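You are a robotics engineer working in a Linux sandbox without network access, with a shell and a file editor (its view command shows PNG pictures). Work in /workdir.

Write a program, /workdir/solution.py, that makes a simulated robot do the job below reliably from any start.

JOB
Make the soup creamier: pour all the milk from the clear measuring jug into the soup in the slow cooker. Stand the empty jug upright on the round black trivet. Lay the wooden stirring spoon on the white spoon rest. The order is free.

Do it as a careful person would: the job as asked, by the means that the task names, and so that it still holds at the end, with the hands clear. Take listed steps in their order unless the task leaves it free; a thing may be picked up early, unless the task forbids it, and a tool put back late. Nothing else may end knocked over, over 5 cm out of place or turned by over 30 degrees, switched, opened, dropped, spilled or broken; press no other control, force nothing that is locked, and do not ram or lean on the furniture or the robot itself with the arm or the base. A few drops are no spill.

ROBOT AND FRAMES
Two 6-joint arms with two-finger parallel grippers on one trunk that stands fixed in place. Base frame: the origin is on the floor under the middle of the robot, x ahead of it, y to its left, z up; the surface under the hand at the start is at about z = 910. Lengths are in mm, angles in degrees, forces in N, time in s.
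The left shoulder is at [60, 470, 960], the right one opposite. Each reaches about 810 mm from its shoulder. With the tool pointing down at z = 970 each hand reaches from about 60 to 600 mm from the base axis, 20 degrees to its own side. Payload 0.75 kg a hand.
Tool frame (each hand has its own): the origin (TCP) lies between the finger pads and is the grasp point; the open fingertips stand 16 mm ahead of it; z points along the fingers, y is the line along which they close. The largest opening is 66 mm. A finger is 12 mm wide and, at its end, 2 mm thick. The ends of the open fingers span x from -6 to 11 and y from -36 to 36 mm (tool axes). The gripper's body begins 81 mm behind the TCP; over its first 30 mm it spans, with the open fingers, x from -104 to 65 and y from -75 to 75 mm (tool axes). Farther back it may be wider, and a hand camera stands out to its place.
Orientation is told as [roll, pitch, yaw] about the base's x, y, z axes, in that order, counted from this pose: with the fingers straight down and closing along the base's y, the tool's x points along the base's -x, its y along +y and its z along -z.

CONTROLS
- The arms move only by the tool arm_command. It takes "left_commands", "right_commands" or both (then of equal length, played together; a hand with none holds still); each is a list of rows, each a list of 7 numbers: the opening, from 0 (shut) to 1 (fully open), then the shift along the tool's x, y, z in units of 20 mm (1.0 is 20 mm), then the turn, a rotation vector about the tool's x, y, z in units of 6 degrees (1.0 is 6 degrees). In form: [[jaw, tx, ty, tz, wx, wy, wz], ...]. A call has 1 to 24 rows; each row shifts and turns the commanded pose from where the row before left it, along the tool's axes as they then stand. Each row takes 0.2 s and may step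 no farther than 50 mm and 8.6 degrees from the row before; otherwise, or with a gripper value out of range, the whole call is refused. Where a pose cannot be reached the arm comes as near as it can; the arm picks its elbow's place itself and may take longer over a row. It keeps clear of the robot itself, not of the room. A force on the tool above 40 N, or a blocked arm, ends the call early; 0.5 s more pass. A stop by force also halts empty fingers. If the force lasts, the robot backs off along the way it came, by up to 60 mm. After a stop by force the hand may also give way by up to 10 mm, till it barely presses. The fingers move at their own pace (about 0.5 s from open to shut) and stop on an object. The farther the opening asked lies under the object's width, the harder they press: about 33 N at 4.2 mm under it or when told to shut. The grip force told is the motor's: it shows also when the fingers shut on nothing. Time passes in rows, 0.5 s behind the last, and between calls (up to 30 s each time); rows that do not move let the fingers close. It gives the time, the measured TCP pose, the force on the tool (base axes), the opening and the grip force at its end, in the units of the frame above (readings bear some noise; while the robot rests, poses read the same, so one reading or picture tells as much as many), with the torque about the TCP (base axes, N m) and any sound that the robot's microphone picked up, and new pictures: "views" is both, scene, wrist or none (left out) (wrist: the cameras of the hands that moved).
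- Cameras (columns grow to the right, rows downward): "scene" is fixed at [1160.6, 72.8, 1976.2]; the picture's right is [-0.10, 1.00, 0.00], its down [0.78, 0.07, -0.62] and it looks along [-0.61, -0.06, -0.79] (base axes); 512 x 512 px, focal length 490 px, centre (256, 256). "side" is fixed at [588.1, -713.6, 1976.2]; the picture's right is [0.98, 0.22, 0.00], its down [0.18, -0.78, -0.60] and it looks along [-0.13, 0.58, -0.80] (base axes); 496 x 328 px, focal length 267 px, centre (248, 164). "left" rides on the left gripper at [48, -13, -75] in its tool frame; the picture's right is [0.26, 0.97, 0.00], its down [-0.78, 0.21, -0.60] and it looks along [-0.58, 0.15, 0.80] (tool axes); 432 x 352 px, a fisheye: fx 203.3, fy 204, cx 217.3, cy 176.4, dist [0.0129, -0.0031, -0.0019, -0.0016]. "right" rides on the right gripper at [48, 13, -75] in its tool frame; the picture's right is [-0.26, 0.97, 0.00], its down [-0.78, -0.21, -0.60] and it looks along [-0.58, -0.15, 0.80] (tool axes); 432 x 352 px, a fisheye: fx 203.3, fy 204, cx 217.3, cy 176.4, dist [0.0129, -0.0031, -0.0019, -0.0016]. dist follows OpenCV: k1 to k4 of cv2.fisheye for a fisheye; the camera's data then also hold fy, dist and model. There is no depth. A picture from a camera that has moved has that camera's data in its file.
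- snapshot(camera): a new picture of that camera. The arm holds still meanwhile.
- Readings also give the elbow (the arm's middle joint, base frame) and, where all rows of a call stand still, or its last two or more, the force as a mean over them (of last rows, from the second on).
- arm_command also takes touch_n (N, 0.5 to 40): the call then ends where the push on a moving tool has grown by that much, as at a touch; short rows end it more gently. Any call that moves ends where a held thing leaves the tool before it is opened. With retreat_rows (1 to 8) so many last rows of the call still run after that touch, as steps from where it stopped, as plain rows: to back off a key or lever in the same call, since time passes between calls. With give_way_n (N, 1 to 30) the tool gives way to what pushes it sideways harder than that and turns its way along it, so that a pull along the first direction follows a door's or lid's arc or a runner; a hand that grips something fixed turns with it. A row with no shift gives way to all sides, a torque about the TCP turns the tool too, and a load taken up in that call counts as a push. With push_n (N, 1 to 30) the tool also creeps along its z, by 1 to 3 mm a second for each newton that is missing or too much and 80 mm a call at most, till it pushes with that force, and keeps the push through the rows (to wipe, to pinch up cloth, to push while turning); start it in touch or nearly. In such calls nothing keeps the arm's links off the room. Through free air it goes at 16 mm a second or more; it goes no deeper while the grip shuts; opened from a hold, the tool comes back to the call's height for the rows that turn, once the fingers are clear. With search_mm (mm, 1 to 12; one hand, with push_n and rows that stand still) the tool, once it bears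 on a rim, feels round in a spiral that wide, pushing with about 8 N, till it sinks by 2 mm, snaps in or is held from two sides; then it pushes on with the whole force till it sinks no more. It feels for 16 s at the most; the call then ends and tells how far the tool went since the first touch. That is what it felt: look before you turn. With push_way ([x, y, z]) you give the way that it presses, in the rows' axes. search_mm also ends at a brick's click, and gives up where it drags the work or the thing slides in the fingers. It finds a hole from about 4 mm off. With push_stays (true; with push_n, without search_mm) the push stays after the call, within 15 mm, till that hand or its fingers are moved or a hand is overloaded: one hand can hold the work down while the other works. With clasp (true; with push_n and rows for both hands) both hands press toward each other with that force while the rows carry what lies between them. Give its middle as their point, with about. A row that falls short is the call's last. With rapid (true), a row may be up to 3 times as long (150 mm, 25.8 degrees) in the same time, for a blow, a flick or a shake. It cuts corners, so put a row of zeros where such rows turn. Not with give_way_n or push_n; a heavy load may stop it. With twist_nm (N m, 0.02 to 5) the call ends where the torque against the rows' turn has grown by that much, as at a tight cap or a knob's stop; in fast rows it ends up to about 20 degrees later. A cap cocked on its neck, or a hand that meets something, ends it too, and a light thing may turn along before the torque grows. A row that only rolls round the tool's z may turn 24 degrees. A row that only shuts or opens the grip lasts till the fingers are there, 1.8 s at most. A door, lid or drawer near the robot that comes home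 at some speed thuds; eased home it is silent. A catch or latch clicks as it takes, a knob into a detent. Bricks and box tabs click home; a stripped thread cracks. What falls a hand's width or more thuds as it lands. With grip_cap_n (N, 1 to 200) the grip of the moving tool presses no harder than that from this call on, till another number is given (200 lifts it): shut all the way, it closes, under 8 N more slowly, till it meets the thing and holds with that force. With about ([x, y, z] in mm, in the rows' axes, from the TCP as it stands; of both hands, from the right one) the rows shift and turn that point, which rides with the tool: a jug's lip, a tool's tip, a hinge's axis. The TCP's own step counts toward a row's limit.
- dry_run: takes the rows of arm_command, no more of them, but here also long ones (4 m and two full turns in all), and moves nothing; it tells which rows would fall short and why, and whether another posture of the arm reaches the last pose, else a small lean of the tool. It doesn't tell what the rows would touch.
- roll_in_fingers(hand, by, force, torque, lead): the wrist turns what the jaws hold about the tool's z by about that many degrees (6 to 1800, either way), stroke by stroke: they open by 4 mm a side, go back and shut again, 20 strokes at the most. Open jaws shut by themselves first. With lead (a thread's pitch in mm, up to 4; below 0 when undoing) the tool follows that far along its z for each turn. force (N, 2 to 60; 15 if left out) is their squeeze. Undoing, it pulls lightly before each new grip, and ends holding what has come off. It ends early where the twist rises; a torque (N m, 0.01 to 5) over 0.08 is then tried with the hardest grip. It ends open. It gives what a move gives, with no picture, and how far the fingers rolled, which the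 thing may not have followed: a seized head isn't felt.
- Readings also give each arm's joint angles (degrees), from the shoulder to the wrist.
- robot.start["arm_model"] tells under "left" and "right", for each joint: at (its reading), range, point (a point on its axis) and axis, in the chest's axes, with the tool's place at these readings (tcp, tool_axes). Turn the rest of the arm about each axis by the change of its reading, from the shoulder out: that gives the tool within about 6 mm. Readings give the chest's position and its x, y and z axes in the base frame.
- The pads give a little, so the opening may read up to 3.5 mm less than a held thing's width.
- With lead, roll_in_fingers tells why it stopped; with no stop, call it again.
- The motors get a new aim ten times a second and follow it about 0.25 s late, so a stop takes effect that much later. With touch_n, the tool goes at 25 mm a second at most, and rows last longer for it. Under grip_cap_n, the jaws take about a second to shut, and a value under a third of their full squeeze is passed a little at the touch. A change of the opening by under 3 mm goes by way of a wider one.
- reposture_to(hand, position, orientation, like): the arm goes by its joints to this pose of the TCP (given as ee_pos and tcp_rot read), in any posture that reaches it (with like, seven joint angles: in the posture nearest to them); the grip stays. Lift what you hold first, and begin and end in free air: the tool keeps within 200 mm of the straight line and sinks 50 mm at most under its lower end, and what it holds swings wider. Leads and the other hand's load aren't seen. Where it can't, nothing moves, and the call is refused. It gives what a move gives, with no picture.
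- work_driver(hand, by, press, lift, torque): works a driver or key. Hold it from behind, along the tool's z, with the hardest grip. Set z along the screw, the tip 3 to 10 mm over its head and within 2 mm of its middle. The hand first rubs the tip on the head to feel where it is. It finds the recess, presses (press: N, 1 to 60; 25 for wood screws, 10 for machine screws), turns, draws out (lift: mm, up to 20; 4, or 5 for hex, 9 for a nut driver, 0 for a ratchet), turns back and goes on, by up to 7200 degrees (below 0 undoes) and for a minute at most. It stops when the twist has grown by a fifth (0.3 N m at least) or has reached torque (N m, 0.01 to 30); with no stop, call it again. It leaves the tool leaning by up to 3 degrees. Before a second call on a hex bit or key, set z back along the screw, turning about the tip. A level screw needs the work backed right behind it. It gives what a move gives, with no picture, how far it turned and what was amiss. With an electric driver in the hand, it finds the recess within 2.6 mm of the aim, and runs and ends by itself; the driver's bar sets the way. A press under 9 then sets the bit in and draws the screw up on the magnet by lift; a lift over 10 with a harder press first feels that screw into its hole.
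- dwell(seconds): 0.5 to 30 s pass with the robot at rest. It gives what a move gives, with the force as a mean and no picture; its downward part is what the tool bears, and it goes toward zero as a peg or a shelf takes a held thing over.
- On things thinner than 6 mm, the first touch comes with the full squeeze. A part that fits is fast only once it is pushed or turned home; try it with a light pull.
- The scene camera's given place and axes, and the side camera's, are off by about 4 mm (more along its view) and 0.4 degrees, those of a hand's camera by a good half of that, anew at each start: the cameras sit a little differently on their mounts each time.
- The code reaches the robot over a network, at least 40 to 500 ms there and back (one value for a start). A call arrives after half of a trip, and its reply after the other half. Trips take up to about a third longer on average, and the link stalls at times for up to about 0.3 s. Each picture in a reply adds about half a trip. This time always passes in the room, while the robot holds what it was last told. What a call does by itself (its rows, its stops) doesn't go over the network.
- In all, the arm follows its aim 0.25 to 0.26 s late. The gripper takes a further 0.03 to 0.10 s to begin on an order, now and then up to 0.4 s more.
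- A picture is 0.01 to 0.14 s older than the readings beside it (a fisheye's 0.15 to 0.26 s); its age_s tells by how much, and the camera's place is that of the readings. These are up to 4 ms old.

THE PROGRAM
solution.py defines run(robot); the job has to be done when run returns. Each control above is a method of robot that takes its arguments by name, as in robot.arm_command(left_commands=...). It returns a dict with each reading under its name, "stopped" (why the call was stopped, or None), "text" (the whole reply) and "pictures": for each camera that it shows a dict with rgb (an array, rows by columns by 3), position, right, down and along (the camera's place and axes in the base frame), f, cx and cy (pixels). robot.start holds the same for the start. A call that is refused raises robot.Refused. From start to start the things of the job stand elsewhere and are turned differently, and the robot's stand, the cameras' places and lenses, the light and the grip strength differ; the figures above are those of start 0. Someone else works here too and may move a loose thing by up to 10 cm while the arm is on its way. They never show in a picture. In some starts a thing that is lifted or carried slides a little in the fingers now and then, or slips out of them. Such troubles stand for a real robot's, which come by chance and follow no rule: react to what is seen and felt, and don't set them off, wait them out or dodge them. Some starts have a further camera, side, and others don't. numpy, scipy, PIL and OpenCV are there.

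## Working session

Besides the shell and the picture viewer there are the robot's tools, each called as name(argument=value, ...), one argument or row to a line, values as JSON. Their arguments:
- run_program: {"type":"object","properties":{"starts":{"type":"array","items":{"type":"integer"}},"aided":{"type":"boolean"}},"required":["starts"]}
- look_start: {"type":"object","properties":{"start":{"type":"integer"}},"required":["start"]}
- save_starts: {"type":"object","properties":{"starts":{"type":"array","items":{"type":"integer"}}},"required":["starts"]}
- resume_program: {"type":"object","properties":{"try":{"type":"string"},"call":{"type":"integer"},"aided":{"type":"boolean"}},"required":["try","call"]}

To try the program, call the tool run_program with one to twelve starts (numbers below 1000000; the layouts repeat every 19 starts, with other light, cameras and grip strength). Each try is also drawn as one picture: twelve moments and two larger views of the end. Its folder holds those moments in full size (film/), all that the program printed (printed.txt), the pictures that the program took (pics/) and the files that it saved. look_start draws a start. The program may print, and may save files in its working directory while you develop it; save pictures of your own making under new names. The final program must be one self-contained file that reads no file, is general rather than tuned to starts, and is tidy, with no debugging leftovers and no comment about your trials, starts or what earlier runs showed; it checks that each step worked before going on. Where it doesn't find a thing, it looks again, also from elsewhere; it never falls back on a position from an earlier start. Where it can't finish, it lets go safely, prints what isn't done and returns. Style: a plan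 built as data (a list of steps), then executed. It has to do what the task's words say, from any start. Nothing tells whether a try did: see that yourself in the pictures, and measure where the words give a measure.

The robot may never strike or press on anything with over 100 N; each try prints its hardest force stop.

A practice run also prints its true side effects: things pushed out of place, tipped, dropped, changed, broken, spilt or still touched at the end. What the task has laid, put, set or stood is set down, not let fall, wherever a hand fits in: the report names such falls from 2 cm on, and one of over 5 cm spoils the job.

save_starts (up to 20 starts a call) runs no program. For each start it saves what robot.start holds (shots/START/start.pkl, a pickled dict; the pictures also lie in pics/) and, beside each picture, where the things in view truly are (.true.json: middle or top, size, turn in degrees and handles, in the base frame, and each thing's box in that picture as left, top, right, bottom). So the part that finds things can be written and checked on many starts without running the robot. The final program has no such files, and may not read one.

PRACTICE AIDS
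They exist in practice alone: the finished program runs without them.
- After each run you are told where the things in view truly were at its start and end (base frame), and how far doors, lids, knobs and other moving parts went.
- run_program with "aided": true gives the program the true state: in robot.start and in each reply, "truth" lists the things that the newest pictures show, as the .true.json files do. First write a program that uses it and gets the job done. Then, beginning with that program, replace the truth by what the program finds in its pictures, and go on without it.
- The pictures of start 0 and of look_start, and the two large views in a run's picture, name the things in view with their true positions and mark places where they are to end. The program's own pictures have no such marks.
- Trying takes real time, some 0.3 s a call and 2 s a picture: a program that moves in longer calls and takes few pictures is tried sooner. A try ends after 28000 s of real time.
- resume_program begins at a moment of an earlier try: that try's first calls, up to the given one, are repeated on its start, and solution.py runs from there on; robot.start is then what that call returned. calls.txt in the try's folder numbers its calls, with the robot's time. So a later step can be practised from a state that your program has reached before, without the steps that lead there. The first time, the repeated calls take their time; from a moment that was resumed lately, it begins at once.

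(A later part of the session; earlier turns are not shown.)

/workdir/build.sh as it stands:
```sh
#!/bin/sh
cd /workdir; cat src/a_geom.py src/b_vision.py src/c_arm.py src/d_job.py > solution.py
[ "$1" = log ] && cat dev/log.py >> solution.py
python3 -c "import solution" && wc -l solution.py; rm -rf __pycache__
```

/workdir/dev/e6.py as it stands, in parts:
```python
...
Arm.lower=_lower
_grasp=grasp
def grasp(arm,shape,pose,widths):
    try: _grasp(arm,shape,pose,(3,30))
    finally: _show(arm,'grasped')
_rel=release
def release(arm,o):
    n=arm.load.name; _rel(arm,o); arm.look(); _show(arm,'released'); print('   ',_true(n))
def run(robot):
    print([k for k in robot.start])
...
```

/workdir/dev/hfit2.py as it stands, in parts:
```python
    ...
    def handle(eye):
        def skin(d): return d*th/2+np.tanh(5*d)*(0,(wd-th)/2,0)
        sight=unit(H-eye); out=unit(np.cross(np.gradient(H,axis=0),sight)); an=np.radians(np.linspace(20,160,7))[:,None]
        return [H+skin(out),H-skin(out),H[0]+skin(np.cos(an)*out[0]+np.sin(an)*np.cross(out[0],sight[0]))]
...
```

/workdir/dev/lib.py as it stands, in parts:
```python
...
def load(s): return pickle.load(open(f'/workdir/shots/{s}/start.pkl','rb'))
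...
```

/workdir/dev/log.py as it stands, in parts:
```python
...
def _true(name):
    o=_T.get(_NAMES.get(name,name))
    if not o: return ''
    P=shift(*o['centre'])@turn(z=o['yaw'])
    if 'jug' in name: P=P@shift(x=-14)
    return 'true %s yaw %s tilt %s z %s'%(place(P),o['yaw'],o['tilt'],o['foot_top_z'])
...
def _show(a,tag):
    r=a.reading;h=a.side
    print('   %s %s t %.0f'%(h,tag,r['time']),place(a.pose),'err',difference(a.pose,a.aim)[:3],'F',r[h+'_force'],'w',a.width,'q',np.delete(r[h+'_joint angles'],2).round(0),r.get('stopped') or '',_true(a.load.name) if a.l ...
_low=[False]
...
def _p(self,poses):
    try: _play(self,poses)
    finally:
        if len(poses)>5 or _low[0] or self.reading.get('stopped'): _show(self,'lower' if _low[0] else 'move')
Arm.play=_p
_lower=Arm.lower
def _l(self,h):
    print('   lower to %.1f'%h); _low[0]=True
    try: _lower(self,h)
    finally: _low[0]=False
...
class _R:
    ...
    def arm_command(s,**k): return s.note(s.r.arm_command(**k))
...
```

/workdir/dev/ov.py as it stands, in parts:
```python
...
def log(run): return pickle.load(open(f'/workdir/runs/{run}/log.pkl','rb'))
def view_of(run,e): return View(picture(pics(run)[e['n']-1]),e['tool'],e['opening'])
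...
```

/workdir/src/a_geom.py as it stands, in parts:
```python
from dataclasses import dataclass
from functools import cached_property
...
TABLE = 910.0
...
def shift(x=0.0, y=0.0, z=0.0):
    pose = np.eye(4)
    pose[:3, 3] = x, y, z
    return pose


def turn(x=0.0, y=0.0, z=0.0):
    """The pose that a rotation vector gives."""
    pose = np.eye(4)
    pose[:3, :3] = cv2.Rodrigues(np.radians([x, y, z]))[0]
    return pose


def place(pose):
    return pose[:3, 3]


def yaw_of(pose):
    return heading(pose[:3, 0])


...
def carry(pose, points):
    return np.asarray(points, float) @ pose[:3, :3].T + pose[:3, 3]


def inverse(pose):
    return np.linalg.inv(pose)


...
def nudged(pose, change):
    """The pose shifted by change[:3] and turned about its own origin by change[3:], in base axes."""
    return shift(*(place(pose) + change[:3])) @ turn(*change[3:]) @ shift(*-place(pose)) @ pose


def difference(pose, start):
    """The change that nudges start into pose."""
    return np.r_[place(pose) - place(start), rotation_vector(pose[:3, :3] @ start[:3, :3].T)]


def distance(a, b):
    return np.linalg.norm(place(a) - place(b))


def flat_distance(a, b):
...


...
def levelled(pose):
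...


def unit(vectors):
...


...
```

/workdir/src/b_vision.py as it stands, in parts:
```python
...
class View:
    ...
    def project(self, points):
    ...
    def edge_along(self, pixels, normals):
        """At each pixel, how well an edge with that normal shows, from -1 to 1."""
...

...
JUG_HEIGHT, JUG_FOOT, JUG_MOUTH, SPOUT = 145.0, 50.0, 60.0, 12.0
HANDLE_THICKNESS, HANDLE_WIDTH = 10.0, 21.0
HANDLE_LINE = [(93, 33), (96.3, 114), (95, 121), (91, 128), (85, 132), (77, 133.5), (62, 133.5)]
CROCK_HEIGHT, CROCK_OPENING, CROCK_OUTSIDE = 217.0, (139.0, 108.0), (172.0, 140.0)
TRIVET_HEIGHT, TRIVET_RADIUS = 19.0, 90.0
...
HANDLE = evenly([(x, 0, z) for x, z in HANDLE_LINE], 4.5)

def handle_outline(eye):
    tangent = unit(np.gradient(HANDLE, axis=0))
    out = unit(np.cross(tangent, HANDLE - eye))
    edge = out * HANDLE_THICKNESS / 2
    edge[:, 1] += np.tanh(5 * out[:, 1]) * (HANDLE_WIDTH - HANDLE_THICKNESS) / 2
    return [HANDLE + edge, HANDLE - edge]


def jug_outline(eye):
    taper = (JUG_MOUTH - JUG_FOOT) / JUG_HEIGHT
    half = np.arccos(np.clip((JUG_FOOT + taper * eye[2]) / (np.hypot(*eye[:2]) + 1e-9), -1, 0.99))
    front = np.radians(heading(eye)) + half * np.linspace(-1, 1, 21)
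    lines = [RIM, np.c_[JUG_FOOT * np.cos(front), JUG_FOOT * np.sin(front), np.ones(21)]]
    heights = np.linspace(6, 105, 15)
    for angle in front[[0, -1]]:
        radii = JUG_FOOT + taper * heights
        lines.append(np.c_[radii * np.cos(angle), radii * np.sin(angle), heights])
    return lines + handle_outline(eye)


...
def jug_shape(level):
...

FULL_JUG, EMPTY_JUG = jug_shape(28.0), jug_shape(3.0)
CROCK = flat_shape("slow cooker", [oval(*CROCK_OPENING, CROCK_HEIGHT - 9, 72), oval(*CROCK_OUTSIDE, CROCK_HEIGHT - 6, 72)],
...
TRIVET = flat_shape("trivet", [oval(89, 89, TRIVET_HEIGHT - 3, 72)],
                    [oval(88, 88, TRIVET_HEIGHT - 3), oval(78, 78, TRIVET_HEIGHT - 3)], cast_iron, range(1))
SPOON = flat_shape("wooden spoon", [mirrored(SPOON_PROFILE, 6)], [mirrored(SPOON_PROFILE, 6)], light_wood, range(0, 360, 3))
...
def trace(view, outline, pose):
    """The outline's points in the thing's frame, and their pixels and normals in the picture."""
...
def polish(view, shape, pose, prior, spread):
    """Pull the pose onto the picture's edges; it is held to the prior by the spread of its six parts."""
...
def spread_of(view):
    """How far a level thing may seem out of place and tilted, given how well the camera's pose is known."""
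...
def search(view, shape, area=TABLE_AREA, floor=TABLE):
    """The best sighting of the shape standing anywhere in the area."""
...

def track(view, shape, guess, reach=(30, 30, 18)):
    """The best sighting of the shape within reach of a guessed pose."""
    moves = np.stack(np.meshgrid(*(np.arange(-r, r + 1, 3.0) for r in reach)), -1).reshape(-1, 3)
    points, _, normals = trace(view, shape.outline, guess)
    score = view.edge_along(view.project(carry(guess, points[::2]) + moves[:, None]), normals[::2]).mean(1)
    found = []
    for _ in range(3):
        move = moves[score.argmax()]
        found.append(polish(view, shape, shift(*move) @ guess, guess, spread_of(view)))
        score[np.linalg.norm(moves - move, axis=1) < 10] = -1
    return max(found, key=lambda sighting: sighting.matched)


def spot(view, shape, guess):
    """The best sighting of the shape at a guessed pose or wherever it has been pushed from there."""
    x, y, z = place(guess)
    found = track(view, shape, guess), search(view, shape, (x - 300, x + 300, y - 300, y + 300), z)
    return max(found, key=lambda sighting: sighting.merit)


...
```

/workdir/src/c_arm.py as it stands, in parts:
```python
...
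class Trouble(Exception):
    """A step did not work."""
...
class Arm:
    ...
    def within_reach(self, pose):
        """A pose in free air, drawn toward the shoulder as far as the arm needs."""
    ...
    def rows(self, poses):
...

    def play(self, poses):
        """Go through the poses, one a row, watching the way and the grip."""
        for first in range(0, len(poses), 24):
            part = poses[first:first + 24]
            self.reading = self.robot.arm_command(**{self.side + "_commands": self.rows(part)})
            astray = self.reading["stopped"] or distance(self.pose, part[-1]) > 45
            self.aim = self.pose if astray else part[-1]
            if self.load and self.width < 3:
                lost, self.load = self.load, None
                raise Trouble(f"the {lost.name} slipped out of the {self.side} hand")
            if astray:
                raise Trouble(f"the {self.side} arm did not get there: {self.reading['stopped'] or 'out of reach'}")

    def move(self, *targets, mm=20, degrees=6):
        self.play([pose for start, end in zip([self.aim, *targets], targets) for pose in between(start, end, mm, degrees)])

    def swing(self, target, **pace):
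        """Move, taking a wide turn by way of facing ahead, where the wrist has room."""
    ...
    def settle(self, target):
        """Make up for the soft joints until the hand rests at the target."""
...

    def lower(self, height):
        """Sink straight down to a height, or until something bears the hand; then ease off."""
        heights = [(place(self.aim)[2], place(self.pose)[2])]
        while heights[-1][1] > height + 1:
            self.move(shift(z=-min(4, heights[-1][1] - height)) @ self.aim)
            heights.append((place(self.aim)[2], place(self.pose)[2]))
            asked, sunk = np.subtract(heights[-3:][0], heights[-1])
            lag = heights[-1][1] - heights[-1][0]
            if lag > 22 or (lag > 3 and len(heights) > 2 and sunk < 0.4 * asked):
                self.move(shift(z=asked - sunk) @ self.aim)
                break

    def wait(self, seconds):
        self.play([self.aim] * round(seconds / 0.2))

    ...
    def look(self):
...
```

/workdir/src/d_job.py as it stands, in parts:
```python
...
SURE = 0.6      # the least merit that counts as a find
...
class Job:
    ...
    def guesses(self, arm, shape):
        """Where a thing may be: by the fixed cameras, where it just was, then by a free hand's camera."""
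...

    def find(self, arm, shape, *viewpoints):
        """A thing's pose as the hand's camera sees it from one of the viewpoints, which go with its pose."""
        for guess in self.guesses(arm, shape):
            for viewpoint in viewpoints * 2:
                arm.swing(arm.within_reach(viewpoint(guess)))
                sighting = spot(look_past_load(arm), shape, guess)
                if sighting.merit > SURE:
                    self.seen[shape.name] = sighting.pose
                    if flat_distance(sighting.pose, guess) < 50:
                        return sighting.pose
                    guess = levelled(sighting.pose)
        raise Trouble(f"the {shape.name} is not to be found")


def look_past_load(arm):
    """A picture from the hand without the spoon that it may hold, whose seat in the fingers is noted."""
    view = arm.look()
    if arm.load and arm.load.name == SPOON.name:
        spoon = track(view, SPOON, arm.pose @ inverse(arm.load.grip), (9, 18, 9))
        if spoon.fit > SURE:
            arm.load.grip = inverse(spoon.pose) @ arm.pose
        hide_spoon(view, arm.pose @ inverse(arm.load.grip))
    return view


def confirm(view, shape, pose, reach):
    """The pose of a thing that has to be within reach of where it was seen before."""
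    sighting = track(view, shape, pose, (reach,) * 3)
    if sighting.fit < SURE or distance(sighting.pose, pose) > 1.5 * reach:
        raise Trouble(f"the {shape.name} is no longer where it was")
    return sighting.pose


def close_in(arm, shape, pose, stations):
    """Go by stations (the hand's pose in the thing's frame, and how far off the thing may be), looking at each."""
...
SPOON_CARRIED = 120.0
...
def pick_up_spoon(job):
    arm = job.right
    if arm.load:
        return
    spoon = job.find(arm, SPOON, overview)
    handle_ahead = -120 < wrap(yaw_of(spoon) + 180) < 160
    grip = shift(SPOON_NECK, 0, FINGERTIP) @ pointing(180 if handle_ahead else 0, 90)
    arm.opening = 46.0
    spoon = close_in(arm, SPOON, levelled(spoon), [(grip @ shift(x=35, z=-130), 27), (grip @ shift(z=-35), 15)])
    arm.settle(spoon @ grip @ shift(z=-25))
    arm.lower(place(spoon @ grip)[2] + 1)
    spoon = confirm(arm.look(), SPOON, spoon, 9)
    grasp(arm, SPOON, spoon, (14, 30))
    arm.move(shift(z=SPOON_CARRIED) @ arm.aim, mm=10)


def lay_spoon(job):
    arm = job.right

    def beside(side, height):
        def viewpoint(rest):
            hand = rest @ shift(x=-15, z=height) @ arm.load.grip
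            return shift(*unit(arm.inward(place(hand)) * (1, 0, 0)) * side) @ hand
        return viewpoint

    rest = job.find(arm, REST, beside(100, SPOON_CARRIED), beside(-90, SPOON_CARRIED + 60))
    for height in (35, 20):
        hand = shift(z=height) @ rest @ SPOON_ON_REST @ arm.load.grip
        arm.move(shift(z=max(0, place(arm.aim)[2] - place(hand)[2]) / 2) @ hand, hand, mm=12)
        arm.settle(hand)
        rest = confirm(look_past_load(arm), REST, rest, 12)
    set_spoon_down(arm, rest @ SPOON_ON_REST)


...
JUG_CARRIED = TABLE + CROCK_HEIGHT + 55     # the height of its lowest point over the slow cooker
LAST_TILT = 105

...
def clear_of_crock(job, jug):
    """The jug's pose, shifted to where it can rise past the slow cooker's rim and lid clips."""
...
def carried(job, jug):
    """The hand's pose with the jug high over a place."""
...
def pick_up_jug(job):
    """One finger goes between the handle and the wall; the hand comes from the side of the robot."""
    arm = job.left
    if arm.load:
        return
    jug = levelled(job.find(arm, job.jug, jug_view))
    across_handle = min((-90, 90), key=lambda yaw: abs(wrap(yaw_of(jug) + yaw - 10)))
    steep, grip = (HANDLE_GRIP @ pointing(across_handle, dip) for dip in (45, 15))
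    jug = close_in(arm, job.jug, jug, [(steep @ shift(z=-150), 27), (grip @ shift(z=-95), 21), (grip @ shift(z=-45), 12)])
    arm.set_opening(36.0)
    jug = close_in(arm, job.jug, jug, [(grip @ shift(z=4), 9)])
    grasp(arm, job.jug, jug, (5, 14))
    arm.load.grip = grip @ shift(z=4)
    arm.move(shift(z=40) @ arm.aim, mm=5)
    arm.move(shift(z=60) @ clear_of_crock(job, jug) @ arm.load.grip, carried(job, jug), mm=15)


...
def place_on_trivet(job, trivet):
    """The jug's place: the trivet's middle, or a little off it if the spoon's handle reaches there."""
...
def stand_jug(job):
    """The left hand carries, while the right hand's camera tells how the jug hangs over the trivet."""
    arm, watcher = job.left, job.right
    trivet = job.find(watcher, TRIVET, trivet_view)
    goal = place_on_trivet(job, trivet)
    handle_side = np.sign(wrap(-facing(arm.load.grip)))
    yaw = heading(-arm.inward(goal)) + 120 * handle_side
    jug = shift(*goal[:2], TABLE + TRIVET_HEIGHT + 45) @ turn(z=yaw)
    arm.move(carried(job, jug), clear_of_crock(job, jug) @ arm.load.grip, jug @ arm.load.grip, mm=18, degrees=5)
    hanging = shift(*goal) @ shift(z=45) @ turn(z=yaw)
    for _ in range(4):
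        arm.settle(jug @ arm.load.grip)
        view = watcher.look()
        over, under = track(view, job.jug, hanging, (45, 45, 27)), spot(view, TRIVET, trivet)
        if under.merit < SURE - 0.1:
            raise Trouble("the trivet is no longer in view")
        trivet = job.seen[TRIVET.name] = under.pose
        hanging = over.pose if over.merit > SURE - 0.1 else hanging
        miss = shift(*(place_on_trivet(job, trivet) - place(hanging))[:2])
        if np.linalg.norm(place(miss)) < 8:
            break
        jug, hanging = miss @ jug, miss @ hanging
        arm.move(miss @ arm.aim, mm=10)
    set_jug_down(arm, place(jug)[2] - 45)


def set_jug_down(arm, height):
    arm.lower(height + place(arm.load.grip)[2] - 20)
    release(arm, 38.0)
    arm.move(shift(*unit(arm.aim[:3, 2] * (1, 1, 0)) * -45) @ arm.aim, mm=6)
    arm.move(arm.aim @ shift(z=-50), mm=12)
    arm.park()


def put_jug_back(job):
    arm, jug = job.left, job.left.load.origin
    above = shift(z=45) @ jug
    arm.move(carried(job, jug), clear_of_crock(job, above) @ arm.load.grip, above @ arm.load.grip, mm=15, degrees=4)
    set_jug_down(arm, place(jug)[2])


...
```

```bash
cd /workdir && python3 - <<'E'
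def sub(f,a,b):
    s=open(f).read(); assert s.count(a)==1,(f,a,s.count(a)); open(f,'w').write(s.replace(a,b))
def between(f,a,b,new):
    s=open(f).read(); i=s.index(a); j=s.index(b,i); open(f,'w').write(s[:i]+new+s[j:])
V='src/b_vision.py'; A='src/c_arm.py'; J='src/d_job.py'
sub('src/a_geom.py','from dataclasses','import re\nfrom dataclasses')
sub(V,'HANDLE_THICKNESS, HANDLE_WIDTH = 10.0, 21.0','HANDLE_THICKNESS, HANDLE_WIDTH = 10.6, 21.6')
sub(V,'[(93, 33), (96.3, 114), (95, 121), (91, 128), (85, 132), (77, 133.5), (62, 133.5)]','[(93, 36), (95.6, 115), (94.4, 121.3), (90.7, 126.9), (85, 130.6), (78.5, 131.8), (63, 131.8)]')
between(V,'def handle_outline','def jug_outline','''def handle_outline(eye):
    def skin(directions):
        return (directions * HANDLE_THICKNESS + np.tanh(5 * directions) * (0, HANDLE_WIDTH - HANDLE_THICKNESS, 0)) / 2
    sight = unit(HANDLE - eye)
    out = unit(np.cross(np.gradient(HANDLE, axis=0), sight))
    angles = np.radians(np.linspace(20, 160, 9))[:, None]
    round_end = np.cos(angles) * out[0] + np.sin(angles) * np.cross(out[0], sight[0])
    return [HANDLE + skin(out), HANDLE - skin(out), HANDLE[0] + skin(round_end)]


''')
sub(V,'jug_shape(28.0)','jug_shape(28.4)')
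between(V,'def track(','def spot(','''def track(view, shape, guess, reach=(30, 30, 18), spread=None):
    """The best sighting of the shape within reach of a guessed pose."""
    moves = np.stack(np.meshgrid(*(np.arange(-r, r + 1, 3.0) for r in reach)), -1).reshape(-1, 3)
    points, _, normals = trace(view, shape.outline, guess)
    score = view.edge_along(view.project(carry(guess, points[::2]) + moves[:, None]), normals[::2]).mean(1)
    found = []
    for _ in range(3):
        move = moves[score.argmax()]
        found.append(polish(view, shape, shift(*move) @ guess, guess, np.array(spread or spread_of(view), float)))
        score[np.linalg.norm(moves - move, axis=1) < 10] = -1
    return max(found, key=lambda sighting: sighting.matched)


''')
between(A,'    def play(','    def move(','''    def play(self, poses):
        """Go through the poses, one a row, watching the way and the grip."""
        while poses:
            self.reading = self.robot.arm_command(**{self.side + "_commands": self.rows(poses[:24])})
            stopped, short = self.reading["stopped"], re.search(r"out of reach\\D*(\\d+)", self.reading["text"])
            played = poses[:int(short[1]) if short else 24]
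            self.aim = self.pose if stopped or short else played[-1]
            if self.load and self.width < 0.8:
                lost, self.load = self.load, None
                raise Trouble(f"the {lost.name} slipped out of the {self.side} hand")
            if stopped or (short and distance(self.pose, played[-1]) > 45):
                raise Trouble(f"the {self.side} arm did not get there: {stopped or 'out of reach'}")
            poses = poses[len(played):]
            if short and poses:
                poses = between(self.aim, poses[0], 20, 6) + poses[1:]

''')
between(A,'    def lower(','    def wait(','''    def lower(self, height):
        """Sink straight down to a height, or until something bears the hand; tells whether something does."""
        heights = [place(self.pose)[2]]
        while heights[-1] > height + 1:
            self.move(shift(z=-4) @ self.aim)
            heights.append(place(self.pose)[2])
            past_friction = heights[0] - heights[-1] > 7 or len(heights) > 10
            if past_friction and len(heights) > 2 and heights[-3] - heights[-1] < 2.8:
                self.move(shift(z=5) @ self.aim)
                return True
        return False

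''')
between(J,'    def find(self','def look_past_load','''    def find(self, arm, shape, *viewpoints):
        """A thing's pose as the hand's camera sees it from one of the viewpoints, which go with its pose."""
        for guess in self.guesses(arm, shape):
            for viewpoint in viewpoints:
                pose = look_closer(arm, shape, guess, viewpoint)
                if pose is not None:
                    self.seen[shape.name] = pose
                    return pose
        raise Trouble(f"the {shape.name} is not to be found")


def look_closer(arm, shape, guess, viewpoint):
    """The thing's pose from the viewpoint, following it if it is not at the guess; None if it is not seen."""
    for _ in range(3):
        arm.swing(arm.within_reach(viewpoint(guess)))
        sighting = spot(look_past_load(arm), shape, guess)
        if sighting.merit < SURE:
            break
        if flat_distance(sighting.pose, guess) < 50:
            return sighting.pose
        guess = levelled(sighting.pose)
    return None


''')
sub(J,'''        if spoon.fit > SURE:
''','''        if spoon.fit > 0.8:
''')
sub(J,'sighting = track(view, shape, pose, (reach,) * 3)','sighting = track(view, shape, pose, (reach,) * 3, (reach, reach, reach / 2, 3, 3, reach / 10))')
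between(J,'    arm.opening = 46.0','def lay_spoon','''    arm.opening = 42.0
    spoon = close_in(arm, SPOON, levelled(spoon), [(grip @ shift(x=35, z=-130), 27), (grip @ shift(z=-35), 15)])
    arm.settle(spoon @ grip @ shift(z=-25))
    arm.lower(place(spoon @ grip)[2] - 15)
    spoon = confirm(arm.look(), SPOON, spoon, 9)
    grasp(arm, SPOON, spoon, (12, 30))
    arm.move(shift(z=SPOON_CARRIED) @ arm.aim, mm=10)


''')
between(J,'    jug = shift(*goal[:2], TABLE + TRIVET_HEIGHT + 45)','def set_jug_down','''    jug, hanging = (shift(*goal[:2], height + JUG_HOVER) @ turn(z=yaw) for height in (TABLE + TRIVET_HEIGHT, goal[2]))
    arm.move(carried(job, jug), clear_of_crock(job, jug) @ arm.load.grip, jug @ arm.load.grip, mm=18, degrees=5)
    for _ in range(4):
        arm.settle(jug @ arm.load.grip)
        view = watcher.look()
        over, under = track(view, job.jug, hanging, (45, 45, 27), (30, 30, 15, 6, 6, 10)), spot(view, TRIVET, trivet)
        if under.merit < SURE - 0.1:
            raise Trouble("the trivet is no longer in view")
        trivet = job.seen[TRIVET.name] = under.pose
        hanging = over.pose if over.merit > SURE - 0.1 else hanging
        upright = trivet @ turn(z=yaw_of(hanging) - yaw_of(trivet))
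        miss = np.r_[place_on_trivet(job, trivet) + (0, 0, JUG_HOVER) - place(hanging), difference(upright, hanging)[3:]]
        if np.linalg.norm(miss[:3]) < 8 and np.linalg.norm(miss[3:]) < 4:
            break
        before, jug, hanging = jug, nudged(jug, miss), nudged(hanging, miss)
        arm.move(jug @ inverse(before) @ arm.aim, mm=10, degrees=3)
    set_jug_down(arm)


''')
between(J,'def set_jug_down','    release(arm, 38.0)','''def set_jug_down(arm):
    """Lower the hovering jug until it stands, and take the hand out of its handle."""
    hovering = place(arm.pose)[2]
    arm.lower(hovering - JUG_HOVER - 25)
    if place(arm.pose)[2] > hovering - JUG_HOVER + 22:
        arm.move(shift(z=JUG_HOVER) @ arm.aim, mm=10)
        raise Trouble("something is in the jug's way")
''')
sub(J,'above = shift(z=45) @ jug','above = shift(z=JUG_HOVER) @ jug')
sub(J,'''    set_jug_down(arm, place(jug)[2])''','''    arm.settle(above @ arm.load.grip)
    set_jug_down(arm)''')
sub(J,'LAST_TILT = 105','JUG_HOVER = 45.0\nLAST_TILT = 105')
sub(J,'(5, 14))','(2.5, 14))')
sub('dev/log.py','try: _lower(self,h)','try: return _lower(self,h)')
sub('dev/log.py',"        if len(poses)>5 or _low[0] or self.reading.get('stopped')","        if 'out of reach' in self.reading['text']: print('   SHORT',[l for l in self.reading['text'].split('\\n') if 'out of reach' in l])\n        if len(poses)>5 or _low[0] or self.reading.get('stopped')")
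open('dev/log.py','a').write('''_grasp=grasp
def grasp(arm,*a):
    try: _grasp(arm,*a)
    finally: _show(arm,'grasped')
_release=release
def release(arm,o):
    n=arm.load.name; b=_true(n); _release(arm,o); _show(arm,'released'); print('     ',b); arm.look(); print('     ',_true(n))
''')
E
cat > dev/t7.py <<'E'
exec(open('/workdir/dev/ov.py').read().split("if __name__")[0])
for run,ns in(('011_start7',(14,15,16,17,18)),('009_start7',(50,51,52,53,54)),('011_start5',(14,15,16,17,18)),('010_start7',(5,6,7,8,9,11,13,15,17,19,21))):
    L={e['n']:e for e in log(run)}; pose=None
    for n,reach in zip(ns,(0,27,21,12)+(9,)*9):
        e=L[n]; v=view_of(run,e)
        s=spot(v,FULL_JUG,e['args'][0]) if pose is None else track(v,FULL_JUG,pose,(reach,)*3,(reach,reach,reach/2,3,3,reach/10))
        pose=s.pose if pose is not None else levelled(s.pose)
        print(run,n,place(s.pose),round(yaw_of(s.pose),1),'%.2f %.2f'%(s.merit,s.fit),'tool in jug',place(inverse(s.pose)@e['tool']))
E
OMP_NUM_THREADS=1 python3 dev/t7.py
```

```text
011_start7 14 [362.5 160.8 899.5] 88.1 0.84 0.84 tool in jug [ -8.8 169.  271.6]
011_start7 15 [365.9 160.4 896.1] 88.5 0.89 0.89 tool in jug [104.9 116.4 199.3]
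011_start7 16 [381.1 166.4 898.6] 91.2 0.80 0.80 tool in jug [ 89.2 104.6 121.8]
011_start7 17 [381.3 165.  900.3] 92.5 0.59 0.75 tool in jug [ 91.9  50.6 111. ]
011_start7 18 [384.  160.3 901.6] 93.0 0.42 0.76 tool in jug [97.6 10.6 97.7]
009_start7 50 [362.2 160.5 899.4] 87.9 0.83 0.83 tool in jug [ -9.3 168.5 272.7]
009_start7 51 [365.7 160.6 895.8] 88.7 0.90 0.90 tool in jug [104.5 118.4 199.7]
009_start7 52 [379.5 167.1 897.6] 91.9 0.77 0.77 tool in jug [ 81.4 112.6 122.3]
009_start7 53 [382.5 164.5 901.1] 93.4 0.65 0.81 tool in jug [ 99.5  40.5 109.4]
009_start7 54 [384.3 160.7 903.4] 93.4 0.47 0.83 tool in jug [97.4 -2.6 97.2]
011_start5 14 [350.   82.6 923.1] -85.1 0.85 0.85 tool in jug [   2.5 -172.7  260.8]
011_start5 15 [343.8  81.6 916. ] -84.2 0.88 0.88 tool in jug [102.2 -93.4 209.8]
011_start5 16 [341.4  74.  918.9] -87.1 0.83 0.83 tool in jug [ 90.9 -87.2 120.6]
011_start5 17 [340.7  74.  916.8] -87.3 0.77 0.77 tool in jug [ 93.8 -46.4 114.4]
011_start5 18 [342.8  77.1 914.1] -87.0 0.59 0.76 tool in jug [98.1  0.5 99.3]
010_start7 5 [362.4 160.5 899.6] 88.0 0.84 0.84 tool in jug [ -9.8 168.6 272.1]
010_start7 6 [365.6 160.3 895.7] 88.6 0.88 0.88 tool in jug [104.2 118.7 200.6]
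010_start7 7 [381.2 166.7 898.4] 91.9 0.81 0.81 tool in jug [ 90.7 103.9 122.8]
010_start7 8 [383.  164.3 901.5] 93.2 0.66 0.82 tool in jug [100.8  37.9 109.1]
010_start7 9 [383.8 162.8 902.3] 93.3 0.47 0.75 tool in jug [ 94.9  12.7 100.8]
010_start7 11 [383.7 160.2 902.9] 93.4 0.48 0.80 tool in jug [ 95.4  12.9 101.1]
010_start7 13 [384.3 158.  902.5] 93.4 0.43 0.73 tool in jug [96.2 11.8 98.4]
010_start7 15 [385.2 156.7 903.3] 93.5 0.46 0.78 tool in jug [93.9  6.2 99.7]
010_start7 17 [385.2 153.8 903.5] 93.5 0.47 0.81 tool in jug [98.4  0.5 97.5]
010_start7 19 [385.5 153.8 903.9] 93.4 0.47 0.81 tool in jug [94.9 -2.4 95.5]
010_start7 21 [386.6 150.6 904.2] 93.2 0.44 0.79 tool in jug [97.4 -7.2 94.1]
```

```bash
cd /workdir && ./build.sh log
```

```text
1094 solution.py
```

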